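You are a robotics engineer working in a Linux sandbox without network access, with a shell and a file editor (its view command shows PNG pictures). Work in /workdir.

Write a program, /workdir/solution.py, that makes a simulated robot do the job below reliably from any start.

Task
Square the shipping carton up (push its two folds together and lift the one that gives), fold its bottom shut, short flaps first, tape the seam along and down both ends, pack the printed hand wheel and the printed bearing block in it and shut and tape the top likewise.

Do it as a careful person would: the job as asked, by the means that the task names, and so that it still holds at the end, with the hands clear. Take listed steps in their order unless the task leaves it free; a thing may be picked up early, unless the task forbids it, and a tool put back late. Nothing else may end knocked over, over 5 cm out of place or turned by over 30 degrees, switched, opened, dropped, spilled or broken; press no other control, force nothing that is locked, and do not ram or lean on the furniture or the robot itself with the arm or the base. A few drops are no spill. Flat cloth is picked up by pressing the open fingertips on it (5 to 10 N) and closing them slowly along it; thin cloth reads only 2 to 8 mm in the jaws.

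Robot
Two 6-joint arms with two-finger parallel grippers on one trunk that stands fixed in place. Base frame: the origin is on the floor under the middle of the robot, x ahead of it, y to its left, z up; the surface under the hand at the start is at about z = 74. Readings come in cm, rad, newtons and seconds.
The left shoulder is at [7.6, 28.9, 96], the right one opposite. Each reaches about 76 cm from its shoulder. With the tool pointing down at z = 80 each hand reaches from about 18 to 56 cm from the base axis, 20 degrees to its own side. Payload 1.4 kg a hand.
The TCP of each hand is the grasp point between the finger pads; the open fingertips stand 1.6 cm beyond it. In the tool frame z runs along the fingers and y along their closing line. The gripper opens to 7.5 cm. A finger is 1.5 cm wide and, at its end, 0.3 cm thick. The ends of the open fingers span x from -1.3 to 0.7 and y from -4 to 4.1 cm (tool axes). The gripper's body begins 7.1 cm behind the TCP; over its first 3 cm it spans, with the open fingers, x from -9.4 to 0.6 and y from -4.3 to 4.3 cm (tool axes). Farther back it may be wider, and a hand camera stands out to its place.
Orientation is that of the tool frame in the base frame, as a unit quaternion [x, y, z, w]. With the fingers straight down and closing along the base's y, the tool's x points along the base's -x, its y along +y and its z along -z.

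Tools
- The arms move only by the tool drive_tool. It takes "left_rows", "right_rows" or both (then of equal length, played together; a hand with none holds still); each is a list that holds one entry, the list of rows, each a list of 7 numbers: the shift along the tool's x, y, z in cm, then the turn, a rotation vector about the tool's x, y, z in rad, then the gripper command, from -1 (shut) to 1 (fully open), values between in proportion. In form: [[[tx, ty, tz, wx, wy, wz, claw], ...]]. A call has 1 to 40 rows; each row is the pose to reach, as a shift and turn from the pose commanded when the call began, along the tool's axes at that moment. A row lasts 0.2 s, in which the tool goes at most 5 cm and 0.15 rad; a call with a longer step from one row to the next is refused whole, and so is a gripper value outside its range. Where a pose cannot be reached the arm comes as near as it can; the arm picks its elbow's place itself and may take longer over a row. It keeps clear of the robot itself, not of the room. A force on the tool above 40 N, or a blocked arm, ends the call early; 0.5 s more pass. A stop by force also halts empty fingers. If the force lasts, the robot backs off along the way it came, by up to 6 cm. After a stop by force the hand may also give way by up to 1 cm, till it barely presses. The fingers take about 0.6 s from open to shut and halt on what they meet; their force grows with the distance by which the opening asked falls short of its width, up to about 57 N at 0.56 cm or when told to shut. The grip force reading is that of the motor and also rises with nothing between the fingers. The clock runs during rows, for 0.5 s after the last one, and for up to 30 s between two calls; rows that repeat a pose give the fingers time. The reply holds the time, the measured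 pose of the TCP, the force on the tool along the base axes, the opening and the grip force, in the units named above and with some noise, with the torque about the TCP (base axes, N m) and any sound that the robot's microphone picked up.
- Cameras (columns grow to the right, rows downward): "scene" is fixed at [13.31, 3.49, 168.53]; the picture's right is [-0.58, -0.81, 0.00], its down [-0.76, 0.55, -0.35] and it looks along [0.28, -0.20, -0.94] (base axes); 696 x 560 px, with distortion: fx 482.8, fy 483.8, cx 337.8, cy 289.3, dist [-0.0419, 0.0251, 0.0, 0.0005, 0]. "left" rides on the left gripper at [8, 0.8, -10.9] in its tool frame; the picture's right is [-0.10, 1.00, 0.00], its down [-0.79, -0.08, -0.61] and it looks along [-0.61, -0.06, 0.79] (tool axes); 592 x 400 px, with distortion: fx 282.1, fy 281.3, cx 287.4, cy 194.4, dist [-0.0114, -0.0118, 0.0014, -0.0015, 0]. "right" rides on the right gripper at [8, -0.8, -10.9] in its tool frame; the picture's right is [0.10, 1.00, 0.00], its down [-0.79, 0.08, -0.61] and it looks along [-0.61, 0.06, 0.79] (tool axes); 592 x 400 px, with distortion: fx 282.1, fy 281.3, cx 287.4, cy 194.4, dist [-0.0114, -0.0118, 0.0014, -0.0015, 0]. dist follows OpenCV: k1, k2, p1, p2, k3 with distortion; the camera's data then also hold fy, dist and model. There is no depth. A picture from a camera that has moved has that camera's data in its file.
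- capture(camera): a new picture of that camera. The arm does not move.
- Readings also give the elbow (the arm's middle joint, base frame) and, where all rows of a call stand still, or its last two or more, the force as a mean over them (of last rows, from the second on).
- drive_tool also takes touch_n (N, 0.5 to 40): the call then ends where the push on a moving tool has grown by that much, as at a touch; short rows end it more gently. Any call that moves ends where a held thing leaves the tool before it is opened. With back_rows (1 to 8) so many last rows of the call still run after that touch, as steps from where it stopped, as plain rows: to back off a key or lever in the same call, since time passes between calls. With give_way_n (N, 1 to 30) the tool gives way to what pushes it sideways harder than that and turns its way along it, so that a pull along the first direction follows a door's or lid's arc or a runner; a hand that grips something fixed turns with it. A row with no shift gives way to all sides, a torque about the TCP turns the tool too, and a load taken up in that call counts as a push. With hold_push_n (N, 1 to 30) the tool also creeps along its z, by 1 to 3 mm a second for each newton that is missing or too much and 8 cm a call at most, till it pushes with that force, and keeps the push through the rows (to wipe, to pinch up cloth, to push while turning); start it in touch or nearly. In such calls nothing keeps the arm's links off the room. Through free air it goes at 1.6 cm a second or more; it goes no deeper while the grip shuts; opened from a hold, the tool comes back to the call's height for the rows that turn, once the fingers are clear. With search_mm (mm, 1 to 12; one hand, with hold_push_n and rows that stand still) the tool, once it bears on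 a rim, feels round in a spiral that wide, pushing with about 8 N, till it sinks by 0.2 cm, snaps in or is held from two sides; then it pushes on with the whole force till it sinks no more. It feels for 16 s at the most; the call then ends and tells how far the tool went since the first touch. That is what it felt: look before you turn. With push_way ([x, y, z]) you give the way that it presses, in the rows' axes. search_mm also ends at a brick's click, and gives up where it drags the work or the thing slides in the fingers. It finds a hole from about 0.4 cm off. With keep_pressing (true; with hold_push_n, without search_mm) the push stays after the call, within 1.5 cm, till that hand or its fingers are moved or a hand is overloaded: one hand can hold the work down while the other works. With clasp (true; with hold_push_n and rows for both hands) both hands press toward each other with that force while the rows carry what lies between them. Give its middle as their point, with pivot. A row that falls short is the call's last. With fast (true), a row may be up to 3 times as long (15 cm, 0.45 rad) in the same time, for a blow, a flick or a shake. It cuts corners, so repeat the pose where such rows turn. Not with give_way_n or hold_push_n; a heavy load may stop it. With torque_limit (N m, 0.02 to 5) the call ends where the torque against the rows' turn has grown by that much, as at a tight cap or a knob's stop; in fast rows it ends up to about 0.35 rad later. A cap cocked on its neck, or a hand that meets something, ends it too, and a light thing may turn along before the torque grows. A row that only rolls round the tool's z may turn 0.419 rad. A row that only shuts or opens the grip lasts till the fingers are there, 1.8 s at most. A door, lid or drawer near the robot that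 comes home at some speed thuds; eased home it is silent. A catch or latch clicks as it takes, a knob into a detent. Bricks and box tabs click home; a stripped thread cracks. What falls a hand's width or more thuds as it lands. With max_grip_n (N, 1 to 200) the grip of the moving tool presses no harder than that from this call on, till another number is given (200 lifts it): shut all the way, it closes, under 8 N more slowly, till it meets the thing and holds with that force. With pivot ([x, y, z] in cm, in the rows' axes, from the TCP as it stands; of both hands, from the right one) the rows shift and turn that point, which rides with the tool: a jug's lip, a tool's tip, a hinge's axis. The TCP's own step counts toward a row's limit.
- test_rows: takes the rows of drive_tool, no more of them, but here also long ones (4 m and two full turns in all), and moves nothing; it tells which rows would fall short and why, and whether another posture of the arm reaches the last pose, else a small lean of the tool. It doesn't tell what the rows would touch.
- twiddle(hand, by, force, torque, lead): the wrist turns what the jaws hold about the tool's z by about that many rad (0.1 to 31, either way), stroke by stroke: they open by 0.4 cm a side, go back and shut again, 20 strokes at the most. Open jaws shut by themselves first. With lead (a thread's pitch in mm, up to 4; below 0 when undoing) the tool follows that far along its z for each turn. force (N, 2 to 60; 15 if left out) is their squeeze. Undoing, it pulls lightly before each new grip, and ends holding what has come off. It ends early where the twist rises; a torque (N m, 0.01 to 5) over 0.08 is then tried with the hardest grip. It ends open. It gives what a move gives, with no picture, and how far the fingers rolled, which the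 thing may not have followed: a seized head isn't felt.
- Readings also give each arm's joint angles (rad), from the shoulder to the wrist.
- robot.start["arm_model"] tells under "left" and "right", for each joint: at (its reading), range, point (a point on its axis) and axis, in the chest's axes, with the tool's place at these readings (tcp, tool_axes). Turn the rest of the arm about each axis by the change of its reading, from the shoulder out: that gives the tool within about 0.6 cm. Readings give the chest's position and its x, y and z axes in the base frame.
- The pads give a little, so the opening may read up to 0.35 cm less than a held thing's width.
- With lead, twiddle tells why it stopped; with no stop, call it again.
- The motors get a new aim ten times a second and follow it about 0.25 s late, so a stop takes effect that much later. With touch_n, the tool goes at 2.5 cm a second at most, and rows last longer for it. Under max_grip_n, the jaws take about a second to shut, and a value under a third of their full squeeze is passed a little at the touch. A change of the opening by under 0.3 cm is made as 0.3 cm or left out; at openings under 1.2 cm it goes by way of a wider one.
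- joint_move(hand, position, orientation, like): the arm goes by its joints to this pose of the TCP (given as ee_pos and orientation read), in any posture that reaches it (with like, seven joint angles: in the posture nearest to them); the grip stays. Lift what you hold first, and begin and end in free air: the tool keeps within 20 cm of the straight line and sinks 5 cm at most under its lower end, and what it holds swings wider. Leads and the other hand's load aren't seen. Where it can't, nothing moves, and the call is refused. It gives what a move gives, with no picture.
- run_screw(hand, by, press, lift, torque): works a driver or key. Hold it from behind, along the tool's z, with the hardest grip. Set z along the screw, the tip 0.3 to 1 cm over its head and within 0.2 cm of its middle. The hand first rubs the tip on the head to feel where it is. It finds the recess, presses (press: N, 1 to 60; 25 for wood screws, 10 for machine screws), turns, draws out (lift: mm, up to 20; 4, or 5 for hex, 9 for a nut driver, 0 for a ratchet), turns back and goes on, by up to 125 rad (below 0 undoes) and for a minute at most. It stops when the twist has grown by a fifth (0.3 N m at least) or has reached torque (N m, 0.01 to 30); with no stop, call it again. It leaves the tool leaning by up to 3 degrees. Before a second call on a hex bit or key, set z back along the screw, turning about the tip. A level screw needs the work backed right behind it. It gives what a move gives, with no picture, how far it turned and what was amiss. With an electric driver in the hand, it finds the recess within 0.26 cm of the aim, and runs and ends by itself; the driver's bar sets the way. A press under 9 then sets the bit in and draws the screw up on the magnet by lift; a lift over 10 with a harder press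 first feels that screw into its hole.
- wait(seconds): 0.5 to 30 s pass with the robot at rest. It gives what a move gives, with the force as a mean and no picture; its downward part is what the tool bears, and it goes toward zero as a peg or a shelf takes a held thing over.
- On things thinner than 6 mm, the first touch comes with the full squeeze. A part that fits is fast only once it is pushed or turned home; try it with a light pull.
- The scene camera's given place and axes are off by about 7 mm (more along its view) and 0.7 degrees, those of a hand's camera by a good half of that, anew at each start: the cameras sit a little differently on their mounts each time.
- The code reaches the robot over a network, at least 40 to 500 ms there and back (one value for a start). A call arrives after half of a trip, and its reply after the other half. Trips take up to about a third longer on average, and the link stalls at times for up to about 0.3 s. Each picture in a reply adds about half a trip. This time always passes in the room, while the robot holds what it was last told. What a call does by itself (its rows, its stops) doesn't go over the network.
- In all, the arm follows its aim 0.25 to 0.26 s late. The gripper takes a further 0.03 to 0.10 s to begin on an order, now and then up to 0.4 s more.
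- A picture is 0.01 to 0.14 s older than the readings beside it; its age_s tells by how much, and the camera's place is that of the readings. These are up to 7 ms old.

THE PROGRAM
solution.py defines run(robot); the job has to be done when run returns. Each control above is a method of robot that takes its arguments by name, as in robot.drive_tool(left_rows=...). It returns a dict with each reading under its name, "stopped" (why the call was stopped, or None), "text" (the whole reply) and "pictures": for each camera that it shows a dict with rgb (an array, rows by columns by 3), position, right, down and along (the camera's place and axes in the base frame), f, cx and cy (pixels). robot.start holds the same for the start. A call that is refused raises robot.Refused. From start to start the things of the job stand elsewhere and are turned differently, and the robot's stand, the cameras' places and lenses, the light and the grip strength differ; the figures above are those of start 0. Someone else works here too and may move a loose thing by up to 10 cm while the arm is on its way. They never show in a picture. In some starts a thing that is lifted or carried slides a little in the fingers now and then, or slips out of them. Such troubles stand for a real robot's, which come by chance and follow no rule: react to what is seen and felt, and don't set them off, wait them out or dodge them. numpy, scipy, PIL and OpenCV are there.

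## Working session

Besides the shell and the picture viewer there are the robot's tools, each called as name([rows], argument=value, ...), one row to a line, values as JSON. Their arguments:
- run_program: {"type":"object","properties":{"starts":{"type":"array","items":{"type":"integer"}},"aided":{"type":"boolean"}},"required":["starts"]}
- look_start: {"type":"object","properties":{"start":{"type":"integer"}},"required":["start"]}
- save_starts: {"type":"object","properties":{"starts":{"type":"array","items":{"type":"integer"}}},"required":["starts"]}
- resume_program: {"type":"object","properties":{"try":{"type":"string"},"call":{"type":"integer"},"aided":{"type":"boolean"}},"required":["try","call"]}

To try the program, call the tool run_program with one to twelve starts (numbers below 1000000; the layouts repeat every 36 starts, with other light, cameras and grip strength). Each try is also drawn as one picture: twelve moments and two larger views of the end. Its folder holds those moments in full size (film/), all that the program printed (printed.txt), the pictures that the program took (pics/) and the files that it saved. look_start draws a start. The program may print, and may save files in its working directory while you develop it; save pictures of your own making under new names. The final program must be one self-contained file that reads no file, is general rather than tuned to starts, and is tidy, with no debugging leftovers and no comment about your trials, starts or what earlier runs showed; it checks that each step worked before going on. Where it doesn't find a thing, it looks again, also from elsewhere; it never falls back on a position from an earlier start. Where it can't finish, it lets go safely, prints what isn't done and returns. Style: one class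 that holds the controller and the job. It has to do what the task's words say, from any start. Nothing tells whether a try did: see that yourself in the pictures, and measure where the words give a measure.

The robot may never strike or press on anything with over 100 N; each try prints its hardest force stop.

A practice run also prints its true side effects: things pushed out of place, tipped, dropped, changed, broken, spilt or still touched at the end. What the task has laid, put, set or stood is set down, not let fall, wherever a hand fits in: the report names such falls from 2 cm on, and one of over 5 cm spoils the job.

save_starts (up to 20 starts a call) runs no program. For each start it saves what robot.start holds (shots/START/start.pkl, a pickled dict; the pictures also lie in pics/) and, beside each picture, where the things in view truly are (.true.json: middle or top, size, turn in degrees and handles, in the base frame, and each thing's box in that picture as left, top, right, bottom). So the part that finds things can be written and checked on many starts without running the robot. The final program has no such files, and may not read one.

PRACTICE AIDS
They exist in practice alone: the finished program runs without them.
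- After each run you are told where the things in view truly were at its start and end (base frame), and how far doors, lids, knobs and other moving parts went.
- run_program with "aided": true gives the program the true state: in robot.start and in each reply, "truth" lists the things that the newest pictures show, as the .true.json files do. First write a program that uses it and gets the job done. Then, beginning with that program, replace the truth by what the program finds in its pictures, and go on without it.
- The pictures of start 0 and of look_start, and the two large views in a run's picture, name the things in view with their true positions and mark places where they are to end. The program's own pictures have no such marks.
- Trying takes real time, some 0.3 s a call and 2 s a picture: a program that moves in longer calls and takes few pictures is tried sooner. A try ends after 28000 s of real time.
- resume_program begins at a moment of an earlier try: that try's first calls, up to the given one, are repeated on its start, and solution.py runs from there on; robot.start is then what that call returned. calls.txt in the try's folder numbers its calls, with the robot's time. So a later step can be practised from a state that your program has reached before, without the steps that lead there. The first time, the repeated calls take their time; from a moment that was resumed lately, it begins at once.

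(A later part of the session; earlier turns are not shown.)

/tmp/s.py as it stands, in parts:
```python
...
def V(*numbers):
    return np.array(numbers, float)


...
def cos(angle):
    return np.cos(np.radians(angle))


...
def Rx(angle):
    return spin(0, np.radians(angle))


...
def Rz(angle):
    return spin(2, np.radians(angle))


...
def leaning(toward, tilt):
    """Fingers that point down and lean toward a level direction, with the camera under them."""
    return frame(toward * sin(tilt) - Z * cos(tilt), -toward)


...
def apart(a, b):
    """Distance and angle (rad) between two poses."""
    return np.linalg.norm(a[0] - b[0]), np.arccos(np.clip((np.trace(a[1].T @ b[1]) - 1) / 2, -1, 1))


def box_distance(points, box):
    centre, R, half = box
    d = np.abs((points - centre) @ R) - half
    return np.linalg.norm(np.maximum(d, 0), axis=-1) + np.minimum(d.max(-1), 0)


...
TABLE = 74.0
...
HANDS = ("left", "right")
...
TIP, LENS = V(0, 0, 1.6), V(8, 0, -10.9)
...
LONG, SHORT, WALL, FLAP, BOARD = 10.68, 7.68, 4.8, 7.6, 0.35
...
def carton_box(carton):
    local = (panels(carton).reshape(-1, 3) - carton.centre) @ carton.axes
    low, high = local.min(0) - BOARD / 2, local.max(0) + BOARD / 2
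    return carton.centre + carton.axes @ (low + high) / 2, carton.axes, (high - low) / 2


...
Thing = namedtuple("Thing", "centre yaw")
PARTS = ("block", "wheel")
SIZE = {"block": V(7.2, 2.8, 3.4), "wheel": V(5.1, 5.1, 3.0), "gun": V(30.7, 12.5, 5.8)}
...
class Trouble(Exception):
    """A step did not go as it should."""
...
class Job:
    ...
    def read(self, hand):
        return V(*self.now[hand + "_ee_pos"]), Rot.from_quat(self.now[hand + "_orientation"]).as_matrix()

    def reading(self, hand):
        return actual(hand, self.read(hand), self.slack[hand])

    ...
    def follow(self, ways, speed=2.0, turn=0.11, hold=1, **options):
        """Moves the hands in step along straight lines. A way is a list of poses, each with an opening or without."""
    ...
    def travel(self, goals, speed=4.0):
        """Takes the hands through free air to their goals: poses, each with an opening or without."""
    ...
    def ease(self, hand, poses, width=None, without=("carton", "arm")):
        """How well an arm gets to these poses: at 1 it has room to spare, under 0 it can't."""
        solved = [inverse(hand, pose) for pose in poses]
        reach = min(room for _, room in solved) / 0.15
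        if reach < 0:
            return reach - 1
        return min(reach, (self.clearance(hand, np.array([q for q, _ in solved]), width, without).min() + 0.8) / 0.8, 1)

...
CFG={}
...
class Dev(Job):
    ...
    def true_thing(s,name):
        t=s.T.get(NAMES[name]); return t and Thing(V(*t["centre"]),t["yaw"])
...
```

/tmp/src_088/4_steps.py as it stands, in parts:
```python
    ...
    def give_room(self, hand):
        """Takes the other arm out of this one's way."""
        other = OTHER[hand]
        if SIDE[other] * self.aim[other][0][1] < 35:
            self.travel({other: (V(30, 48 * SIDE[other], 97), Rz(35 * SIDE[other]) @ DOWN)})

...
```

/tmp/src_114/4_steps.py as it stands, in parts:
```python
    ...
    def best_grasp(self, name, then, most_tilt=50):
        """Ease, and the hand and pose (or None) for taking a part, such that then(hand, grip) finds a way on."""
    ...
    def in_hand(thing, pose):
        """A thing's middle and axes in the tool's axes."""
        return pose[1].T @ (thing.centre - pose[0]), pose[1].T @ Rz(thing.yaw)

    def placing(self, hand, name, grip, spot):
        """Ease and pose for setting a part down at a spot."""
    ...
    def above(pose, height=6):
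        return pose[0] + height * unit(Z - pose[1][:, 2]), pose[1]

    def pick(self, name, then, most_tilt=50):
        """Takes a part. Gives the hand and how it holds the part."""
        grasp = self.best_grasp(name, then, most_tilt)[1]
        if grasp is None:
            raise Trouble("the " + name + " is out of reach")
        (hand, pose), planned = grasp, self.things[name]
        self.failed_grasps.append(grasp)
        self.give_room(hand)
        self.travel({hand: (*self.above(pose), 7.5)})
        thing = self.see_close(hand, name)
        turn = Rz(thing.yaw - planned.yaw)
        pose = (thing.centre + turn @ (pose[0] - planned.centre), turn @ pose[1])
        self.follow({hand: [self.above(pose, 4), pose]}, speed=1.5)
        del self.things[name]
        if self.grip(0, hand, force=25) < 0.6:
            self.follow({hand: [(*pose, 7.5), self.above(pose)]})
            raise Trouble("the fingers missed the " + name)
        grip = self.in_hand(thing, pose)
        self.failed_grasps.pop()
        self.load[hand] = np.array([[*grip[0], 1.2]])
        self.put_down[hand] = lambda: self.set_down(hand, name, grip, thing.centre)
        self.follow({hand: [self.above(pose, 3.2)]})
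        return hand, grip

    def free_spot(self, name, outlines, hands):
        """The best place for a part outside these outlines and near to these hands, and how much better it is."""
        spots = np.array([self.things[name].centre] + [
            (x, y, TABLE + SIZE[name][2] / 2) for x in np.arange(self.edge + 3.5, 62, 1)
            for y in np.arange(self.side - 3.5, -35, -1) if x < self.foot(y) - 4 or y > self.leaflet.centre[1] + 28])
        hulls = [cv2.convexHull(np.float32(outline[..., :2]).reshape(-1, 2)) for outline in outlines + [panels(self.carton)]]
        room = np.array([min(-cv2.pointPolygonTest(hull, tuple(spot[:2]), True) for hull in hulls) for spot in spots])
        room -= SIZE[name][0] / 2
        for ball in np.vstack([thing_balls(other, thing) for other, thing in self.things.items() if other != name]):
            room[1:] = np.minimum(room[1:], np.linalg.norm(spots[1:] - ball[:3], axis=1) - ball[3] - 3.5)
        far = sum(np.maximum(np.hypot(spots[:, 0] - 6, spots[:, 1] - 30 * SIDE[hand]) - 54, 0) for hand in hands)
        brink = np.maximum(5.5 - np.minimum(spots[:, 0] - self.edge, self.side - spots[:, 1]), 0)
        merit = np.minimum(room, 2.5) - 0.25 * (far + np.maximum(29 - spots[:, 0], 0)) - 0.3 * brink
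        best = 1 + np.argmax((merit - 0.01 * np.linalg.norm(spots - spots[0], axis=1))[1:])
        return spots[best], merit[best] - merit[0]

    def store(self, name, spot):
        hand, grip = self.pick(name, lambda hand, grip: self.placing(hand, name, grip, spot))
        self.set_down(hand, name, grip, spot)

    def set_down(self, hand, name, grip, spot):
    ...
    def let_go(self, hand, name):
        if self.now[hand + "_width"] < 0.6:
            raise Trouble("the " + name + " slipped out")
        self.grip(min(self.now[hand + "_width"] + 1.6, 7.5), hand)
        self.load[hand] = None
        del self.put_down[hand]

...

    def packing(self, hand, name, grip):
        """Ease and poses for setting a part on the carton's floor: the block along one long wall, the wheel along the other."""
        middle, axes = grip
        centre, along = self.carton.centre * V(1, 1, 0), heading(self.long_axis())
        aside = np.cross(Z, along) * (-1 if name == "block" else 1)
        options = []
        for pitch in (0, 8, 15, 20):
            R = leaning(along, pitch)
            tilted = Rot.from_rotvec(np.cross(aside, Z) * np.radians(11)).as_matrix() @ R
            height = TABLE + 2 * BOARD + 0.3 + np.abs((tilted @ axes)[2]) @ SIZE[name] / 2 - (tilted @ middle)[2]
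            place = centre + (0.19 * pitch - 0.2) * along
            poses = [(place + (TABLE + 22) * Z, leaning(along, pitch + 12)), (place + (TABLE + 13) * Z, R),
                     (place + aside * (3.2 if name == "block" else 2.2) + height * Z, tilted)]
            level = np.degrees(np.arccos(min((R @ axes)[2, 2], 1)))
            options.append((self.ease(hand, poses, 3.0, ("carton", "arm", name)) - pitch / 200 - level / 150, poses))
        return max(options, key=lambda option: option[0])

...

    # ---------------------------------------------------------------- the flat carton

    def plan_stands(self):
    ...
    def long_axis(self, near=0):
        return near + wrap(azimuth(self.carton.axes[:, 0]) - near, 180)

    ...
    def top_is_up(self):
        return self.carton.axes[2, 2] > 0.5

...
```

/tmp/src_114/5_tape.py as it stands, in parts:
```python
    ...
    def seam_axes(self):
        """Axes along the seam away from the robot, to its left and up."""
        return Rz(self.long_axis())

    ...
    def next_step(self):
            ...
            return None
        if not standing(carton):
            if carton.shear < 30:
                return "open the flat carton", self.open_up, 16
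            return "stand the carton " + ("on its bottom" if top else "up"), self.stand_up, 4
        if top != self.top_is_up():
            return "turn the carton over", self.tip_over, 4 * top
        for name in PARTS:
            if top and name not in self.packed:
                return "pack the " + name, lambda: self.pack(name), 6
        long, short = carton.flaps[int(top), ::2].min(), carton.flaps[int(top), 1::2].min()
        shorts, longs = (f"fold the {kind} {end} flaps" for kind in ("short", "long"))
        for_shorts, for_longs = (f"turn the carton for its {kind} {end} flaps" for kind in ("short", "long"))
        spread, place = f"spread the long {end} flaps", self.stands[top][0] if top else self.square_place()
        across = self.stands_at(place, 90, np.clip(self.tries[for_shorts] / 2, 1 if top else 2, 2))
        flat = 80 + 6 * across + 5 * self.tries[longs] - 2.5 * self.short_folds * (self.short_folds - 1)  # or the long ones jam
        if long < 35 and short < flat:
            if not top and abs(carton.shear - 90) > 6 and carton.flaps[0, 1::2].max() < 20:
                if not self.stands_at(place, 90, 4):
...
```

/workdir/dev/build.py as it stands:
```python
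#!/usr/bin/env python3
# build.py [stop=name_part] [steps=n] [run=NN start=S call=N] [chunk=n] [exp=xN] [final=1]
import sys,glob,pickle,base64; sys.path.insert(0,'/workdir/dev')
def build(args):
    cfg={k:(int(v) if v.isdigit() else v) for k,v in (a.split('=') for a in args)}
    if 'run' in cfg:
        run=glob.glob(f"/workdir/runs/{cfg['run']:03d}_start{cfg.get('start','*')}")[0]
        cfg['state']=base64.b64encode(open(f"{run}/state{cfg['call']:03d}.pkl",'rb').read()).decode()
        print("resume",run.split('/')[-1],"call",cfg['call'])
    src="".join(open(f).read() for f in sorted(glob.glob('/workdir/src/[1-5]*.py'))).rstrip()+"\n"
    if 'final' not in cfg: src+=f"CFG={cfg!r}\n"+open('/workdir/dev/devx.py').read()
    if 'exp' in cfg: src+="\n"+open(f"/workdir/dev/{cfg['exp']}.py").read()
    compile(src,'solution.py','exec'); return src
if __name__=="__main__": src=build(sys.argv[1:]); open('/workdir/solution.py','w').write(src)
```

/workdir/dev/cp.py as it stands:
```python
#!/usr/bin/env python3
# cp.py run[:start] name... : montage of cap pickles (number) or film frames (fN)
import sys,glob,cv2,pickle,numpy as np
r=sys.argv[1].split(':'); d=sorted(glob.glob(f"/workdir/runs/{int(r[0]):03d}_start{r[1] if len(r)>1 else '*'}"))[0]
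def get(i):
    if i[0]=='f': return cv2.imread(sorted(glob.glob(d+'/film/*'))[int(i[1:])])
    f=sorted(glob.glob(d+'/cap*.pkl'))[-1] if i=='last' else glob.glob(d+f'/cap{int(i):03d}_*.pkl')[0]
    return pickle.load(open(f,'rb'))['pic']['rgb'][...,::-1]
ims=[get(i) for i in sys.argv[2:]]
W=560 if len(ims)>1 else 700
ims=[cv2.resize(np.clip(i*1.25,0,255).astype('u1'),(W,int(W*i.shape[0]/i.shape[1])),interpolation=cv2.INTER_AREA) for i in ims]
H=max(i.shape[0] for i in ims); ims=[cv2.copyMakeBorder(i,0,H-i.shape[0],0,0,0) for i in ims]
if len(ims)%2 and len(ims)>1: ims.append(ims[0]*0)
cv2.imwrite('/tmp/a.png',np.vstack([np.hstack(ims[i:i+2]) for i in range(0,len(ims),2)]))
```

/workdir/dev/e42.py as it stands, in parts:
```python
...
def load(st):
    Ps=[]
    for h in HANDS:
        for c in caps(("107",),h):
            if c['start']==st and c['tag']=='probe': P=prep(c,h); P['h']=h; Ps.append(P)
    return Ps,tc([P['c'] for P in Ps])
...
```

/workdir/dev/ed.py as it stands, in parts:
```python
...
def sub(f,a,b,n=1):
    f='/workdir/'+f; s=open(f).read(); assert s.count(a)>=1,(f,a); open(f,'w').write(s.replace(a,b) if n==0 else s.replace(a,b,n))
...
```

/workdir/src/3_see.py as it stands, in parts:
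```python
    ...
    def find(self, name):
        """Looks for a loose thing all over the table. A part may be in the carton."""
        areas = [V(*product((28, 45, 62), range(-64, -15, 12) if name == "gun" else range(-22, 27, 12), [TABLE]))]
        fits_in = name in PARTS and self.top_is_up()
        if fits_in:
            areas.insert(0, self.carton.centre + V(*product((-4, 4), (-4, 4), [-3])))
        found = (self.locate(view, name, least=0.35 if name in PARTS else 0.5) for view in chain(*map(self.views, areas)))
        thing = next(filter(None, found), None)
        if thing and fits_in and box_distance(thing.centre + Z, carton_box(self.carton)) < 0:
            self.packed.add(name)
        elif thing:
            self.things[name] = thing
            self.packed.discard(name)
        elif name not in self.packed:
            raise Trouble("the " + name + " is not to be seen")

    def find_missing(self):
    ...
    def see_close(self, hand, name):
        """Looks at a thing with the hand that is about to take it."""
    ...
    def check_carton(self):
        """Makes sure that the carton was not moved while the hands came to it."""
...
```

View /tmp/a.png

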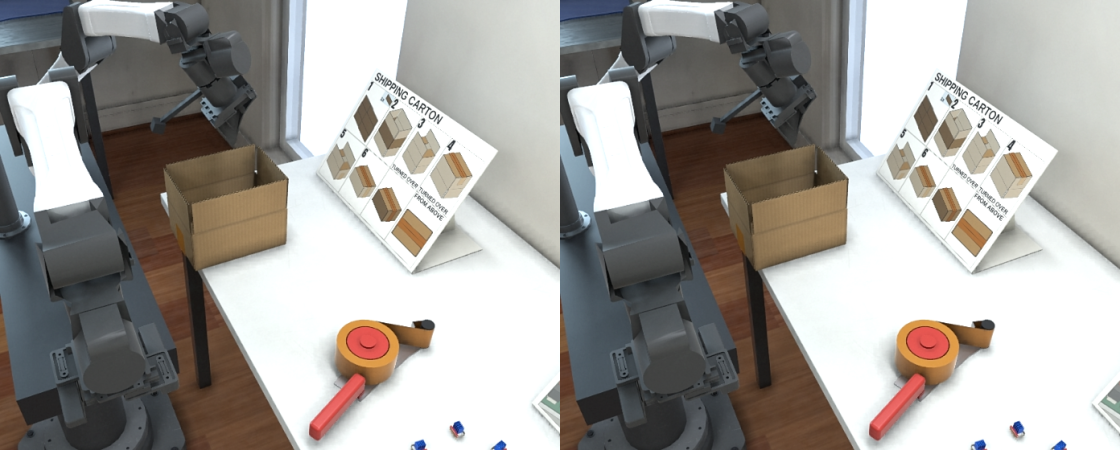

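```bash
cd /workdir && cat dev/ed.py && cat > /tmp/ed1.py <<'EOF'
exec(open('/workdir/dev/ed.py').read())
f='/workdir/src/4_steps.py'
s=open(f).read()
a=s.index('    def pick(self'); b=s.index('    def free_spot(')
s=s[:a]+'''    def pick(self, name, then, most_tilt=50):
        """Takes a part. Gives the hand and how it holds the part."""
        grasp = self.best_grasp(name, then, most_tilt)[1]
        if grasp is None:
            raise Trouble("the " + name + " is out of reach")
        (hand, pose), planned = grasp, self.things[name]
        self.failed_grasps.append(grasp)
        self.give_room(hand)
        self.travel({hand: (*self.above(pose), 7.5)})
        thing = self.see_close(hand, name)
        turn = Rz(thing.yaw - planned.yaw)
        pose = (thing.centre + turn @ (pose[0] - planned.centre), turn @ pose[1])
        grip = self.take(hand, name, thing, pose, thing.centre)
        self.failed_grasps.pop()
        self.follow({hand: [self.above(pose, 3.2)]})
        return hand, grip

    def take(self, hand, name, thing, pose, spot):
        """Shuts the fingers on a part and gives how they hold it. After a trouble it is to be set down at the spot."""
        self.follow({hand: [(*self.above(pose, 4), 7.5), pose]}, speed=1.5)
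        del self.things[name]
        if self.grip(0, hand, force=25) < 0.6:
            self.follow({hand: [(*pose, 7.5), self.above(pose)]})
            raise Trouble("the fingers missed the " + name)
        grip = self.in_hand(thing, pose)
        self.load[hand] = np.array([[*grip[0], 1.2]])
        self.put_down[hand] = lambda: self.set_down(hand, name, grip, spot)
        return grip

'''+s[b:]
a=s.index('    def packing(self'); b=s.index('    # ---------------------------------------------------------------- the flat carton')
s=s[:a]+'''    def in_carton(self, pitch, height, aside=0.0, roll=0.0):
        """A pose in the open carton. Hand and camera only just fit between its ends, so the pitch sets how far along."""
        place = self.carton.centre * V(1, 1, 0) + self.seam_axes() @ V(0.19 * pitch - 0.2, aside, TABLE + height)
        return place, self.seam_axes() @ Rx(roll) @ leaning(X, pitch)

    def way_in(self, pitch):
        pitch = np.clip(pitch, 0, 20)
        return [(self.in_carton(pitch, 22)[0], self.in_carton(pitch + 12, 22)[1]), self.in_carton(pitch, 13)]

    def packing(self, hand, name, grip, pitches=(0, 8, 15, 20)):
        """Ease and poses for setting a part on the carton's floor: the block along one long wall, the wheel along the other."""
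        (middle, axes), options = grip, []
        for pitch in pitches:
            place, R = self.in_carton(pitch, 2 * BOARD + 0.3, *((-3.2, -11) if name == "block" else (2.2, 11)))
            poses = self.way_in(pitch) + [(place + (np.abs((R @ axes)[2]) @ SIZE[name] / 2 - (R @ middle)[2]) * Z, R)]
            level = np.degrees(np.arccos(min((poses[1][1] @ axes)[2, 2], 1)))
            options.append((self.ease(hand, poses, 3.0, ("carton", "arm", name)) - pitch / 200 - level / 150, poses))
        return max(options, key=lambda option: option[0])

    def pack(self, name):
        def then(hand, grip):
            return self.packing(hand, name, grip)
        direct, spot = self.best_grasp(name, then, 33)[0], self.free_spot(name, [], HANDS)[0]
        if direct < min(0.5, self.best_grasp(name, lambda hand, grip: self.placing(hand, name, grip, spot))[0]):
            self.store(name, spot)
        hand, grip = self.pick(name, then, 33)
        poses = then(hand, grip)[1]
        self.travel({hand: poses[0]}, speed=3)
        self.lay_in(hand, name, poses[1:], poses[1::-1])

    def lay_in(self, hand, name, way, way_out):
        self.follow({hand: way}, speed=1.2)
        if apart(self.reading(hand), way[-1])[0] > 2.5:
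            raise Trouble("the " + name + " does not go into the carton")
        self.let_go(hand, name)
        self.packed.add(name)
        self.follow({hand: way_out}, hold=0)
        self.find(name)

    def repack(self, name):
        """Takes up a part that has fallen into the carton and sets it in its place."""
        def grasp():
            along, aside, _ = (self.things[name].centre - self.carton.centre) @ self.seam_axes()
            pitch, aside = np.clip((along + 0.2) / 0.19, -30, 35), np.clip(aside, -3.3, 3.3)
            return pitch, self.in_carton(pitch, 2 * BOARD + 0.9 + abs(aside) / 6 + TIP[2] * cos(pitch), aside, 3.6 * aside)
        (pitch, pose), spot = grasp(), self.free_spot(name, [], HANDS)[0]
        over, inside = self.way_in(pitch)
        hand = max(HANDS[::-1], key=lambda hand: self.ease(hand, [over, inside, pose], 7.5, ("carton", "arm", name)))
        self.give_room(hand)
        self.travel({hand: (*over, 6)})
        self.check_carton()
        self.follow({hand: [inside]}, speed=1.5)
        self.see_close(hand, name)
        pitch, pose = grasp()
        thing = Thing(V(*pose[0][:2], TABLE + 2 * BOARD + SIZE[name][2] / 2), self.long_axis())
        place, R = self.packing(hand, name, self.take(hand, name, thing, pose, spot), [pitch])[1][2]
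        self.lay_in(hand, name, [self.above(pose, 1.5), (place + Z, R), (place, R)], [(place + 5 * Z, R), inside, over])

'''+s[b:]
open(f,'w').write(s)
f='/workdir/src/3_see.py'
sub(f,'''        areas = [V(*product((28, 45, 62), range(-64, -15, 12) if name == "gun" else range(-22, 27, 12), [TABLE]))]
        fits_in = name in PARTS and self.top_is_up()
        if fits_in:
''','''        areas = [V(*product((28, 45, 62), range(-64, -15, 12) if name == "gun" else range(-22, 27, 12), [TABLE]))]
        if name in PARTS and self.top_is_up():
''')
sub(f,'''        if thing and fits_in and box_distance(thing.centre + Z, carton_box(self.carton)) < 0:
            self.packed.add(name)
        elif thing:
            self.things[name] = thing
            self.packed.discard(name)
        elif name not in self.packed:
            raise Trouble("the " + name + " is not to be seen")
''','''        if thing and not (name in self.packed and self.holds(thing)):
            self.things[name] = thing
            self.packed.discard(name)
        elif name not in self.packed:
            raise Trouble("the " + name + " is not to be seen")

    def holds(self, thing):
        return self.top_is_up() and box_distance(thing.centre + Z, carton_box(self.carton)) < 0
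''')
f='/workdir/src/5_tape.py'
sub(f,'''            if top and name not in self.packed:
                return "pack the " + name, lambda: self.pack(name), 6
''','''            fallen = "set down the " + name + " that fell into the carton"
            if top and name not in self.packed and not self.holds(self.things[name]):
                return "pack the " + name, lambda: self.pack(name), 6
            if top and name not in self.packed:
                return fallen, lambda: self.repack(name) if self.tries[fallen] < 6 else self.leave_fallen(name), 6
''')
sub('/workdir/src/4_steps.py','''    # ---------------------------------------------------------------- the flat carton
''','''    def leave_fallen(self, name):
        print("Not done: the", name, "fell into the carton and could not be taken up and set down there.")
        del self.things[name]
        self.packed.add(name)

    # ---------------------------------------------------------------- the flat carton
''')
EOF
python3 /tmp/ed1.py; python3 dev/build.py run=114 start=179 call=282 stop=turn_the; grep -l "held thing left" runs/{09,10,11}*/printed.txt | while read f; do echo $f $(grep -h "held thing left" $f | sed 's/: .*tool//' | cut -c1-110 | tr '\n' ';') $(tail -1 $f | cut -c1-40); done; ls -d runs/{09,10,11}* | wc -l
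```

```text
import re
def sub(f,a,b,n=1):
    f='/workdir/'+f; s=open(f).read(); assert s.count(a)>=1,(f,a); open(f,'w').write(s.replace(a,b) if n==0 else s.replace(a,b,n))
def meth(f,name,new):
    """replace a method (with its decorator) by new text"""
    f='/workdir/'+f; s=open(f).read()
    m=re.search(r"^(    @\w+\n)?    def "+name+r"\(.*?(?=^    def |^    @|^    # ----|^class |^def |\Z)",s,re.S|re.M); assert m,(f,name)
    open(f,'w').write(s[:m.start()]+(new.strip('\n')+"\n\n" if new.strip() else "")+s[m.end():])
resume 114_start179 call 282
runs/104_start114/printed.txt T9 tape the bottom @162; the commanded tape>feel_for_carton>roll>roll; Not done: could not lay the gun ready no
runs/111_start137/printed.txt T20 tape the top @354; the commanded tape>travel; Done: the carton is packed and taped.
runs/111_start139/printed.txt T1 open the flat carton @30; the commanded p open_up>make_room>clear_away>store>pick; Done: the carton is packed and taped.
runs/112_start142/printed.txt T1 open the flat carton @31; the commanded p open_up>make_room>clear_away>store>set_down>travel; Not done: could not open the flat carton
runs/112_start147/printed.txt T9 tape the bottom @162; the commanded tape>lift_gun; Done: the carton is packed and taped.
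runs/114_start176/printed.txt T10 tape the bottom @183; the commanded tape>feel_for_carton>roll>roll; Not done: could not tape the bottom nor
runs/114_start179/printed.txt T13 pack the wheel @282; the commanded pack>travel; Done: the carton is packed and taped.
117Traceback (most recent call last):
  File "/tmp/ed1.py", line 97, in <module>
    sub(f,'''        areas = [V(*product((28, 45, 62), range(-64, -15, 12) if name == "gun" else range(-22, 27, 12), [TABLE]))]
    ~~~^^^^^^^^^^^^^^^^^^^^^^^^^^^^^^^^^^^^^^^^^^^^^^^^^^^^^^^^^^^^^^^^^^^^^^^^^^^^^^^^^^^^^^^^^^^^^^^^^^^^^^^^^^^^^^^^^^^^^^^^
            fits_in = name in PARTS and self.top_is_up()
            ^^^^^^^^^^^^^^^^^^^^^^^^^^^^^^^^^^^^^^^^^^^^
    ...<2 lines>...
            if name in PARTS and self.top_is_up():
            ^^^^^^^^^^^^^^^^^^^^^^^^^^^^^^^^^^^^^^
    ''')
    ^^^^
  File "<string>", line 3, in sub
FileNotFoundError: [Errno 2] No such file or directory: '/workdir//workdir/src/3_see.py'
```

resume_program(try="114_start179", call=282, aided=true)

```text
start 179: the program ran to its end; ended at 804 s after 11 calls; force stops 0; side effects: post wheel was dropped, not set down; picture: runs/115_start179/film.png
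truly, at the start (base frame, cm): shipping carton middle [43.7, -18.2, 74.2], turned -65.0 degrees; printed hand wheel middle [49.7, 3.3, 75.5], turned 33.0 degrees; shipping carton inside top [39.9, -20.0, 81.8], turned -65.0 degrees; printed bearing block middle [42.8, 2.0, 75.7], turned 86.0 degrees; shipping carton left bottom flap middle [34.9, -19.0, 74.8], turned to 0.0 degrees (shut 90.0, open 0.0); shipping carton front bottom flap middle [35.9, -21.9, 74.2], turned to 0.0 degrees (shut 90.0, open 0.0); shipping carton left wall middle [42.4, -15.5, 74.8], turned to 2.0 degrees (shut 90.0, open 0.0); shipping carton back bottom flap middle [42.2, -35.5, 75.1], turned to 0.0 degrees (shut 90.0, open 0.0); shipping carton left top flap middle [49.9, -12.0, 74.8], turned to 0.0 degrees (shut 90.0, open 0.0); shipping carton back wall middle [50.0, -31.8, 75.1], turned to 178.0 degrees (shut 90.0, open 0.0); shipping carton right bottom flap middle [43.9, -38.0, 74.4], turned to -0.0 degrees (shut 90.0, open 0.0); shipping carton front top flap middle [51.5, -14.6, 74.2], turned to 0.0 degrees (shut 90.0, open 0.0); shipping carton right wall middle [51.3, -34.5, 74.4], turned to 2.0 degrees (shut 90.0, open 0.0); shipping carton back top flap middle [57.9, -28.1, 75.1], turned to 0.0 degrees (shut 90.0, open 0.0); shipping carton right top flap middle [58.8, -31.0, 74.4], turned to -0.0 degrees (shut 90.0, open 0.0)
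truly, at the end (base frame, cm): shipping carton middle [39.0, -15.2, 79.0], turned -179.0 degrees; printed hand wheel middle [37.4, -3.0, 76.1], turned 165.0 degrees; shipping carton inside top [38.9, -7.6, 74.8], turned -179.0 degrees; printed bearing block middle [43.9, -12.5, 76.6], turned -169.0 degrees; shipping carton front top flap middle [39.0, -15.3, 87.6], turned to -0.7 degrees (shut 90.0, open 0.0); shipping carton right top flap middle [28.1, -7.7, 87.2], turned to -0.2 degrees (shut 90.0, open 0.0); shipping carton back top flap middle [38.6, 0.0, 87.6], turned to 1.5 degrees (shut 90.0, open 0.0); shipping carton right wall middle [28.1, -7.6, 79.0], turned to 88.9 degrees (shut 90.0, open 0.0); shipping carton left top flap middle [49.5, -7.4, 87.2], turned to -1.0 degrees (shut 90.0, open 0.0); shipping carton right bottom flap middle [31.9, -7.5, 74.7], turned to 91.8 degrees (shut 90.0, open 0.0); shipping carton front bottom flap middle [39.0, -11.4, 74.2], turned to 90.5 degrees (shut 90.0, open 0.0); shipping carton back wall middle [38.6, 0.1, 79.0], turned to 91.1 degrees (shut 90.0, open 0.0); shipping carton left wall middle [49.5, -7.4, 79.0], turned to 88.9 degrees (shut 90.0, open 0.0); shipping carton back bottom flap middle [38.6, -3.7, 74.2], turned to 90.4 degrees (shut 90.0, open 0.0); shipping carton left bottom flap middle [45.7, -7.5, 74.7], turned to 91.7 degrees (shut 90.0, open 0.0); red tape gun middle [45.1, -52.9, 76.9], turned 25.0 degrees
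truly, parts that move: shipping carton left bottom flap turns from 90 (shut) to 0 (open) degrees: 0 at the start, 0 to 159.9 on the way, 91.7 at the end; shipping carton front bottom flap turns from 90 (shut) to 0 (open) degrees: 0 at the start, -0.7 to 90.6 on the way, 90.5 at the end; shipping carton left wall turns from 90 (shut) to 0 (open) degrees: 2 at the start, 2 to 135 on the way, 88.9 at the end; shipping carton back bottom flap turns from 90 (shut) to 0 (open) degrees: 0 at the start, -6.2 to 90.5 on the way, 90.4 at the end; shipping carton left top flap turns from 90 (shut) to 0 (open) degrees: 0 at the start, -7.6 to 7.3 on the way, -1 at the end; shipping carton back wall turns from 90 (shut) to 0 (open) degrees: 178 at the start, 45 to 178 on the way, 91.1 at the end; shipping carton right bottom flap turns from 90 (shut) to 0 (open) degrees: -0 at the start, -1.6 to 157.5 on the way, 91.8 at the end; shipping carton front top flap turns from 90 (shut) to 0 (open) degrees: 0 at the start, -0.9 to 7.1 on the way, -0.7 at the end
END turn the carton for its short top flaps calls 293 t 803 err [-0.4 -0.6]
Done: the carton is packed and taped.
```

```bash
cd /workdir && grep -c "def repack" src/4_steps.py; grep -c "def holds" src/3_see.py; grep -c leave_fallen src/*.py
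python3 - <<'EOF'
s=open('/tmp/ed1.py').read()
rest=s[s.index("f='/workdir/src/3_see.py'"):].replace("/workdir/src","src")
exec("exec(open('/workdir/dev/ed.py').read())\n"+rest)
EOF
grep -c "def holds" src/3_see.py; grep -c leave_fallen src/*.py; python3 dev/build.py run=114 start=179 call=282 stop=turn_the
```

```text
1
0
src/1_geo.py:0
src/1z_vision.py:0
src/2_ctrl.py:0
src/3_see.py:0
src/4_steps.py:0
src/5_tape.py:0
1
src/1_geo.py:0
src/1z_vision.py:0
src/2_ctrl.py:0
src/3_see.py:0
src/4_steps.py:1
src/5_tape.py:1
resume 114_start179 call 282
```

resume_program(try="114_start179", call=282, aided=true)

```text
start 179: the program ran to its end; ended at 832 s after 26 calls; force stops 0; side effects: post wheel was dropped, not set down; picture: runs/116_start179/film.png
truly, at the start (base frame, cm): shipping carton middle [43.7, -18.2, 74.2], turned -65.0 degrees; printed hand wheel middle [49.7, 3.3, 75.5], turned 33.0 degrees; shipping carton inside top [39.9, -20.0, 81.8], turned -65.0 degrees; printed bearing block middle [42.8, 2.0, 75.7], turned 86.0 degrees; shipping carton left bottom flap middle [34.9, -19.0, 74.8], turned to 0.0 degrees (shut 90.0, open 0.0); shipping carton front bottom flap middle [35.9, -21.9, 74.2], turned to 0.0 degrees (shut 90.0, open 0.0); shipping carton left wall middle [42.4, -15.5, 74.8], turned to 2.0 degrees (shut 90.0, open 0.0); shipping carton back bottom flap middle [42.2, -35.5, 75.1], turned to 0.0 degrees (shut 90.0, open 0.0); shipping carton left top flap middle [49.9, -12.0, 74.8], turned to 0.0 degrees (shut 90.0, open 0.0); shipping carton back wall middle [50.0, -31.8, 75.1], turned to 178.0 degrees (shut 90.0, open 0.0); shipping carton right bottom flap middle [43.9, -38.0, 74.4], turned to -0.0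 degrees (shut 90.0, open 0.0); shipping carton front top flap middle [51.5, -14.6, 74.2], turned to 0.0 degrees (shut 90.0, open 0.0); shipping carton right wall middle [51.3, -34.5, 74.4], turned to 2.0 degrees (shut 90.0, open 0.0); shipping carton back top flap middle [57.9, -28.1, 75.1], turned to 0.0 degrees (shut 90.0, open 0.0); shipping carton right top flap middle [58.8, -31.0, 74.4], turned to -0.0 degrees (shut 90.0, open 0.0)
truly, at the end (base frame, cm): shipping carton middle [38.8, -15.0, 79.0], turned -180.0 degrees; printed hand wheel middle [37.2, -4.9, 76.1], turned 171.0 degrees
truly, parts that move: shipping carton left bottom flap turns from 90 (shut) to 0 (open) degrees: 0 at the start, 0 to 91.8 on the way, 90.5 at the end; shipping carton front bottom flap turns from 90 (shut) to 0 (open) degrees: 0 at the start, 0 to 90.5 on the way, 90.4 at the end; shipping carton left wall turns from 90 (shut) to 0 (open) degrees: 2 at the start, 2 to 88.9 on the way, 88.9 at the end; shipping carton back bottom flap turns from 90 (shut) to 0 (open) degrees: 0 at the start, 0 to 90.4 on the way, 90.3 at the end; shipping carton left top flap turns from 90 (shut) to 0 (open) degrees: 0 at the start, -1 to 0 on the way, -1 at the end; shipping carton back wall turns from 90 (shut) to 0 (open) degrees: 178 at the start, 91.1 to 178 on the way, 91.1 at the end; shipping carton right bottom flap turns from 90 (shut) to 0 (open) degrees: -0 at the start, -0 to 91.8 on the way, 90.9 at the end; shipping carton front top flap turns from 90 (shut) to 0 (open) degrees: 0 at the start, -0.7 to 0 on the way, -0.7 at the end
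END turn the carton for its short top flaps calls 308 t 832 err [-0.4 -0.6]
Done: the carton is packed and taped.
```

```bash
cd /workdir && cut -c1-210 runs/116_start179/log.txt | grep -v "^        c=" | head -60; cat runs/116_start179/printed.txt
```

```text
  # LOOSE
[283] wait t=787.0 
[284] drive t=787.9 l1 [42.2 -8.  96.1] F[-2.7  2.5 -1.2] w0.0 
[285] drive t=789.6 l5 [40.2 -7.9 99.3] F[-4.5  5.8 -1.5] w0.0 
[286] captu t=None 
  # SEEN c=[38.4 -8.1 79. ] up=+t yaw=-0 tilt=0 sh=87 fl=90 90 90 90|-1 -1 -0 3 mis0.02 ERR [-0.4 -0.5] 1 sh-1
[287] captu t=None 
[288] drive t=796.2 l18 [29.6 47.5 97. ] F[3.2 1.5 0.8] w0.0 
[289] joint t=797.1  JOINT [29.7 47.6 97. ][29.8 47.6 97. ]
[290] drive t=801.3 r18 [ 33.6 -13.9  96. ] F[-2.4 -0.7 -1.4] w7.48 
[291] joint t=802.2  JOINT [ 33.7 -13.7  96. ][ 33.7 -13.7  96. ]
[292] wait t=803.4 
[293] captu t=None 
  # STEP 14 set down the wheel that fell into the carton call 293
[294] drive t=806.6 r6 [38.2 -7.7 96.3] F[-1.9 -1.1 -0.8] w5.98 
[295] captu t=None 
[296] drive t=809.5 r7 [38.2 -7.8 87. ] F[-2.1 -1.9 -0.3] w5.98 
[297] captu t=None 
  # CLOSE wheel [37.8 -2.3 75.5] 0 [ 0.4  0.7 -0.6]
[298] drive t=812.3 r9 [37.7 -4.4 77.8] F[0.  0.3 1.5] w7.48 
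[299] drive t=816.2 r5 [37.6 -3.8 78.6] F[ 1.5 -1.5 14.1] w2.92 
[300] drive t=817.9 r5 [37.6 -4.4 79.2] F[ 2.  -0.1 15.8] w2.33 
[301] drive t=819.8 r5 [37.7 -5.3 78.3] F[-0.1  0.3  2.1] w3.92 
[302] drive t=822.7 r11 [38.1 -7.7 96. ] F[ 0.3 -0.8 -1.9] w3.92 
[303] captu t=None 
[304] drive t=826.1 r6 [ 33.7 -13.6  96. ] F[3.2 2.2 0.7] w7.5 
[305] wait t=827.3 
[306] captu t=None 
[307] drive t=832.0 r18 [  5.1 -54.6  97.9] F[0.1 0.5 0. ] w7.5 
[308] captu t=None 
  # SEEN c=[38.3 -7.7 79. ] up=+t yaw=-2 tilt=0 sh=87 fl=90 90 90 90|-2 0 -1 5 mis0.02 ERR [-0.3 -0.3] 2 sh-2
END turn the carton for its short top flaps calls 308 t 832 err [-0.4 -0.6]
Done: the carton is packed and taped.
```

```bash
cd /workdir && python3 - <<'EOF'
exec(open('/workdir/dev/ed.py').read())
sub('src/4_steps.py','''        self.lay_in(hand, name, [self.above(pose, 1.5), (place + Z, R), (place, R)], [(place + 5 * Z, R), inside, over])
''','''        self.lay_in(hand, name, [self.above(pose, 4), (place + 4 * Z, R), (place, R)], [(place + 5 * Z, R), inside, over])
''')
EOF
cat > dev/x60.py <<'EOF'
_run=run
def run(robot):
    job=Dev(robot); job.packed.discard("wheel"); job.find("wheel"); job.run()
EOF
python3 dev/build.py run=116 start=179 call=308 stop=turn_the exp=x60
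```

```text
resume 116_start179 call 308
```

resume_program(try="116_start179", call=308, aided=true)

```text
start 179: the program ran to its end; ended at 869 s after 19 calls; force stops 0; side effects: none; picture: runs/117_start179/film.png
truly, at the start (base frame, cm): shipping carton middle [43.7, -18.2, 74.2], turned -65.0 degrees; printed hand wheel middle [49.7, 3.3, 75.5], turned 33.0 degrees; shipping carton inside top [39.9, -20.0, 81.8], turned -65.0 degrees; printed bearing block middle [42.8, 2.0, 75.7], turned 86.0 degrees; shipping carton left bottom flap middle [34.9, -19.0, 74.8], turned to 0.0 degrees (shut 90.0, open 0.0); shipping carton front bottom flap middle [35.9, -21.9, 74.2], turned to 0.0 degrees (shut 90.0, open 0.0); shipping carton left wall middle [42.4, -15.5, 74.8], turned to 2.0 degrees (shut 90.0, open 0.0); shipping carton back bottom flap middle [42.2, -35.5, 75.1], turned to 0.0 degrees (shut 90.0, open 0.0); shipping carton left top flap middle [49.9, -12.0, 74.8], turned to 0.0 degrees (shut 90.0, open 0.0); shipping carton back wall middle [50.0, -31.8, 75.1], turned to 178.0 degrees (shut 90.0, open 0.0); shipping carton right bottom flap middle [43.9, -38.0, 74.4], turned to -0.0 degrees (shut 90.0, open 0.0); shipping carton front top flap middle [51.5, -14.6, 74.2], turned to 0.0 degrees (shut 90.0, open 0.0); shipping carton right wall middle [51.3, -34.5, 74.4], turned to 2.0 degrees (shut 90.0, open 0.0); shipping carton back top flap middle [57.9, -28.1, 75.1], turned to 0.0 degrees (shut 90.0, open 0.0); shipping carton right top flap middle [58.8, -31.0, 74.4], turned to -0.0 degrees (shut 90.0, open 0.0)
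truly, at the end (base frame, cm): shipping carton middle [38.4, -14.6, 79.0], turned 180.0 degrees; printed hand wheel middle [37.0, -4.8, 77.0], turned 176.0 degrees; stepper driver middle [42.7, -74.5, 75.1], turned -90.0 degrees; stepper driver middle [46.5, -69.0, 75.1], turned 82.0 degrees; red tape gun middle [45.1, -52.9, 76.9], turned 25.0 degrees
truly, parts that move: shipping carton left bottom flap turns from 90 (shut) to 0 (open) degrees: 0 at the start, 0 to 90.6 on the way, 90 at the end; shipping carton front bottom flap turns from 90 (shut) to 0 (open) degrees: 0 at the start, 0 to 90.4 on the way, 90.3 at the end; shipping carton left wall turns from 90 (shut) to 0 (open) degrees: 2 at the start, 2 to 88.9 on the way, 88.9 at the end; shipping carton back bottom flap turns from 90 (shut) to 0 (open) degrees: 0 at the start, 0 to 90.4 on the way, 90.3 at the end; shipping carton left top flap turns from 90 (shut) to 0 (open) degrees: 0 at the start, -1 to 0 on the way, -1 at the end; shipping carton back wall turns from 90 (shut) to 0 (open) degrees: 178 at the start, 91.1 to 178 on the way, 91.1 at the end; shipping carton right bottom flap turns from 90 (shut) to 0 (open) degrees: -0 at the start, -0 to 91.8 on the way, 90.6 at the end; shipping carton front top flap turns from 90 (shut) to 0 (open) degrees: 0 at the start, -0.7 to 0 on the way, -0.7 at the end
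END turn the carton for its short top flaps calls 327 t 869 err [-0.3 -0.6]
Done: the carton is packed and taped.
```

```bash
cd /workdir && cut -c1-210 runs/117_start179/log.txt | grep -v "^        c=" | head -60
```

```text
[309] captu t=None 
[310] drive t=836.8 r18 [ 33.6 -13.7  96.2] F[-1.4 -1.7 -0.9] w7.46 
[311] wait t=838.0 
[312] captu t=None 
  # STEP 15 set down the wheel that fell into the carton call 312
[313] drive t=841.5 r6 [37.9 -7.3 96.3] F[-2.2 -1.5 -1.6] w5.96 
[314] captu t=None 
[315] drive t=844.4 r7 [38.  -7.4 87.1] F[1.2 0.7 1.2] w5.96 
[316] captu t=None 
  # CLOSE wheel [37.8 -4.2 75.5] 0 [ 0.5  1.  -1.4]
[317] drive t=847.2 r9 [37.8 -4.  77.8] F[ 0.4 -1.5  0.8] w7.5 
[318] drive t=851.3 r5 [37.8 -4.  77.8] F[ 0.3 -0.7  0.5] w2.98 
[319] drive t=854.0 r10 [37.7 -5.  78.2] F[0.3 0.2 0.1] w2.98 
[320] drive t=855.9 r5 [37.7 -5.  78.2] F[0.2 0.1 0.9] w4.59 
[321] drive t=858.8 r11 [38.1 -7.3 96.2] F[ 2.   1.5 -0.2] w4.59 
[322] captu t=None 
[323] drive t=862.2 r6 [ 33.7 -13.7  96.1] F[1.4 1.7 0.4] w7.48 
[324] wait t=863.4 
[325] captu t=None 
[326] drive t=869.0 r19 [  5.4 -62.4  85.9] F[ 0.1  4.8 -0.3] w7.48 
[327] captu t=None 
  # SEEN c=[37.9 -7.4 79. ] up=+t yaw=-2 tilt=0 sh=87 fl=90 90 90 90|-2 -0 -1 2 mis0.02 ERR [-0.3 -0.5] 2 sh-1
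```

```bash
cd /workdir && cat > dev/x61.py <<'EOF'
# let parts fall into the carton on purpose, to practise the recovery
_lay=Dev.lay_in
DROPS=[tuple(map(float,d.split('/'))) for d in CFG.get('drops','').split(',') if d]
def lay_in(s,hand,name,way,out):
    if DROPS and s.tag.startswith('pack'):
        a,b,yaw=DROPS.pop(0)
        p,R=s.in_carton(10,20); pose=(p+s.seam_axes()@V(a-1.7,b,0),Rz(yaw)@R)
        s.follow({hand:[pose]}); s.grip(7,hand); s.load[hand]=None; del s.put_down[hand]
        s.follow({hand:[(pose[0]+4*Z,s.way_in(10)[0][1])]})
        raise Trouble("let fall")
    _lay(s,hand,name,way,out)
Dev.lay_in=lay_in
_find=Dev.find
def find(s,name):
    _find(s,name); t=s.true_thing(name)
    print("FIND",name,name in s.packed,t and ((t.centre-s.carton.centre)@s.seam_axes()+V(0,0,5),round(t.yaw-s.long_axis())))
Dev.find=find
EOF
grep -h "STEP.*pack the block" runs/114_start{151,153,101,108,197}/log.txt; python3 dev/build.py run=114 start=151 call=$(grep -h "STEP.*pack the block" runs/114_start151/log.txt | head -1 | awk '{print $NF}') stop=turn_the exp=x61 drops=-4/1/20,5/3/0; grep -h "STEP.*pack the block" runs/114_start151/log.txt | head -1 | awk '{print $NF}'
```

```text
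  # STEP 14 pack the block call 277
  # STEP 13 pack the block call 267
  # STEP 13 pack the block call 261
  # STEP 12 pack the block call 262
  # STEP 12 pack the block call 268
resume 114_start151 call 277
277
```

resume_program(try="114_start151", call=277, aided=true)

```text
start 151: the program ran to its end; ended at 988 s after 108 calls; force stops 0; side effects: cb driver2 was pushed out of place; cb driver4 was pushed out of place; cb driver3 was pushed out of place; cb driver1 was pushed out of place; cb driver0 was pushed out of place; post block was dropped, not set down; picture: runs/118_start151/film.png
truly, at the start (base frame, cm): printed hand wheel middle [23.9, 12.1, 75.5], turned 75.0 degrees; shipping carton inside top [46.7, -5.4, 81.8], turned -179.0 degrees; printed bearing block middle [48.1, 9.4, 75.7], turned -25.0 degrees; shipping carton back top flap middle [32.0, -18.6, 75.1], turned to 0.0 degrees (shut 90.0, open 0.0); shipping carton back wall middle [31.8, -10.0, 75.1], turned to 178.0 degrees (shut 90.0, open 0.0); shipping carton front top flap middle [47.0, -18.2, 74.2], turned to 0.0 degrees (shut 90.0, open 0.0); shipping carton left top flap middle [50.0, -17.8, 74.8], turned to 0.0 degrees (shut 90.0, open 0.0); shipping carton back bottom flap middle [31.6, -1.3, 75.1], turned to 0.0 degrees (shut 90.0, open 0.0); shipping carton left wall middle [49.8, -9.5, 74.8], turned to 2.0 degrees (shut 90.0, open 0.0); shipping carton front bottom flap middle [46.6, -1.0, 74.2], turned to 0.0 degrees (shut 90.0, open 0.0); shipping carton left bottom flap middle [49.6, -1.3, 74.8], turned to 0.0 degrees (shut 90.0, open 0.0); red tape gun middle [41.6, -49.1, 76.9], turned 10.0 degrees; carton leaflet middle [71.6, -20.0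, 87.3], turned -90.0 degrees
truly, at the end (base frame, cm): shipping carton middle [20.0, -60.7, 79.0], turned 147.0 degrees; printed hand wheel middle [29.1, 13.1, 75.5], turned 99.0 degrees; shipping carton inside top [24.1, -54.3, 74.8], turned 147.0 degrees; printed bearing block middle [19.0, -49.6, 76.4], turned -3.0 degrees; shipping carton front top flap middle [20.0, -60.8, 87.6], turned to -1.4 degrees (shut 90.0, open 0.0); shipping carton right top flap middle [15.1, -48.5, 87.2], turned to 1.4 degrees (shut 90.0, open 0.0); shipping carton right wall middle [15.0, -48.4, 79.0], turned to 89.0 degrees (shut 90.0, open 0.0); shipping carton front bottom flap middle [22.1, -57.5, 74.2], turned to 90.0 degrees (shut 90.0, open 0.0); shipping carton back bottom flap middle [26.0, -50.9, 74.2], turned to 90.0 degrees (shut 90.0, open 0.0); shipping carton left bottom flap middle [29.8, -57.9, 74.5], turned to 89.7 degrees (shut 90.0, open 0.0); fan mount middle [29.2, -86.1, 74.7], turned -90.0 degrees; shipping carton left top flap middle [33.1, -60.0, 87.2], turned to -1.0 degrees (shut 90.0, open 0.0); shipping carton left wall middle [33.1, -59.9, 79.0], turned to 89.0 degrees (shut 90.0, open 0.0); shipping carton back top flap middle [28.1, -47.6, 87.6], turned to -1.5 degrees (shut 90.0, open 0.0); shipping carton back wall middle [28.1, -47.6, 79.0], turned to 91.0 degrees (shut 90.0, open 0.0); red tape gun middle [37.1, -71.1, 76.9], turned 46.0 degrees
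truly, parts that move: shipping carton back top flap turns from 90 (shut) to 0 (open) degrees: 0 at the start, -6.5 to 4 on the way, -1.5 at the end; shipping carton back wall turns from 90 (shut) to 0 (open) degrees: 178 at the start, 45 to 178 on the way, 91 at the end; shipping carton front top flap turns from 90 (shut) to 0 (open) degrees: 0 at the start, -6 to 5.9 on the way, -1.4 at the end; shipping carton left top flap turns from 90 (shut) to 0 (open) degrees: 0 at the start, -7.7 to 3.6 on the way, -1 at the end; shipping carton back bottom flap turns from 90 (shut) to 0 (open) degrees: 0 at the start, -6.3 to 90.6 on the way, 90 at the end; shipping carton left wall turns from 90 (shut) to 0 (open) degrees: 2 at the start, 2 to 135 on the way, 89 at the end; shipping carton front bottom flap turns from 90 (shut) to 0 (open) degrees: 0 at the start, -0.3 to 90.6 on the way, 90 at the end; shipping carton left bottom flap turns from 90 (shut) to 0 (open) degrees: 0 at the start, -0.7 to 157.1 on the way, 89.7 at the end
T14 pack the block @287: let fall pack
FIND block False (array([-5.2,  0.7,  2.6]), 14)
T15 set down the block tha @300: stopped in row 9 (right hand): the arm was blocked (forearm on something ou repack>take
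T16 pack the block @308: the block was moved pack>pick>see_close
T17 pack the block @313: the block was moved pack>store>pick>see_close
T18 pack the block @325: the block was moved pack>store>pick>see_close
T19 pack the block @338: the block was moved pack>store>pick>see_close
T20 pack the block @347: the block was moved pack>store>pick>see_close
T21 stand the carton on it @366: a pose is out of reach stand_up
T22 stand the carton on it @376: the fingers missed the flap stand_up
T23 stand the carton on it @381: the carton was moved stand_up
Not done: could not stand the carton on its bottom nor do what comes after it. Last trouble: the carton was moved
```

```bash
cd /workdir && cat runs/118_start151/printed.txt; cut -c1-150 runs/118_start151/log.txt | grep -v "^        c=" | grep -A12 "STEP.*fell" | head -70
```

```text
T14 pack the block @287: let fall pack
FIND block False (array([-5.2,  0.7,  2.6]), 14)
T15 set down the block tha @300: stopped in row 9 (right hand): the arm was blocked (forearm on something ou repack>take
T16 pack the block @308: the block was moved pack>pick>see_close
T17 pack the block @313: the block was moved pack>store>pick>see_close
T18 pack the block @325: the block was moved pack>store>pick>see_close
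T19 pack the block @338: the block was moved pack>store>pick>see_close
T20 pack the block @347: the block was moved pack>store>pick>see_close
T21 stand the carton on it @366: a pose is out of reach stand_up
T22 stand the carton on it @376: the fingers missed the flap stand_up
T23 stand the carton on it @381: the carton was moved stand_up
Not done: could not stand the carton on its bottom nor do what comes after it. Last trouble: the carton was moved
  # STEP 15 set down the block that fell into the carton call 295
[296] drive t=742.3 r6 [39.  -6.2 96.1] F[-0.9  0.  -0.2] w6.0 
[297] captu t=None 
[298] drive t=744.8 r7 [38.8 -6.3 87.1] F[0.1 1.1 0.7] w6.0 
[299] captu t=None 
  # CLOSE block [34.5 -5.7 75.7] 13 [ 0.5  0.2 -0.9]
[300] drive t=747.4 r9 [37.7 -4.2 79.7] F[ 0.4 -1.9  6.9] w7.47  STOP stopped in row 9 (right hand): the arm was blocked (forearm on something outside
  # T15 set down the block tha @300: stopped in row 9 (right hand): the arm was blocked (forearm on something ou repack>take
  # LOOSE
[301] wait t=748.9 
[302] drive t=749.7 r1 [37.7 -4.2 79.7] F[-0.8 -1.9  7.7] w7.47 
[303] drive t=751.9 r8 [37.7 -4.8 87.1] F[-5.1 -2.3 -0.3] w7.48 
[304] drive t=754.4 r8 [ 48.  -29.6  85.9] F[-2.9  2.6  9. ] w7.47 
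```

```bash
cd /workdir && grep -A3 "^\[300\]" runs/118_start151/log.txt | cut -c1-260; grep "^ *300\|^300" runs/118_start151/calls.txt | cut -c1-400; ls runs/118_start151/film | head -20; python3 dev/cp.py 118:151 297 299
```

```text
[300] drive t=747.4 r9 [37.7 -4.2 79.7] F[ 0.4 -1.9  6.9] w7.47  STOP stopped in row 9 (right hand): the arm was blocked (forearm on something outside); the commanded pose is now the measure
        c=[39.2 -6.8 79. ] up=+t yaw=-1 tilt=0 sh=89 fl=90 92 90 91|0 -2 2 1
  # T15 set down the block tha @300: stopped in row 9 (right hand): the arm was blocked (forearm on something ou repack>take
  # LOOSE
300 747.4 s drive_tool
00_0s.png
01_54s.png
02_109s.png
03_190s.png
04_344s.png
05_563s.png
06_755s.png
07_814s.png
08_865s.png
09_912s.png
10_951s.png
11_988s.png
```

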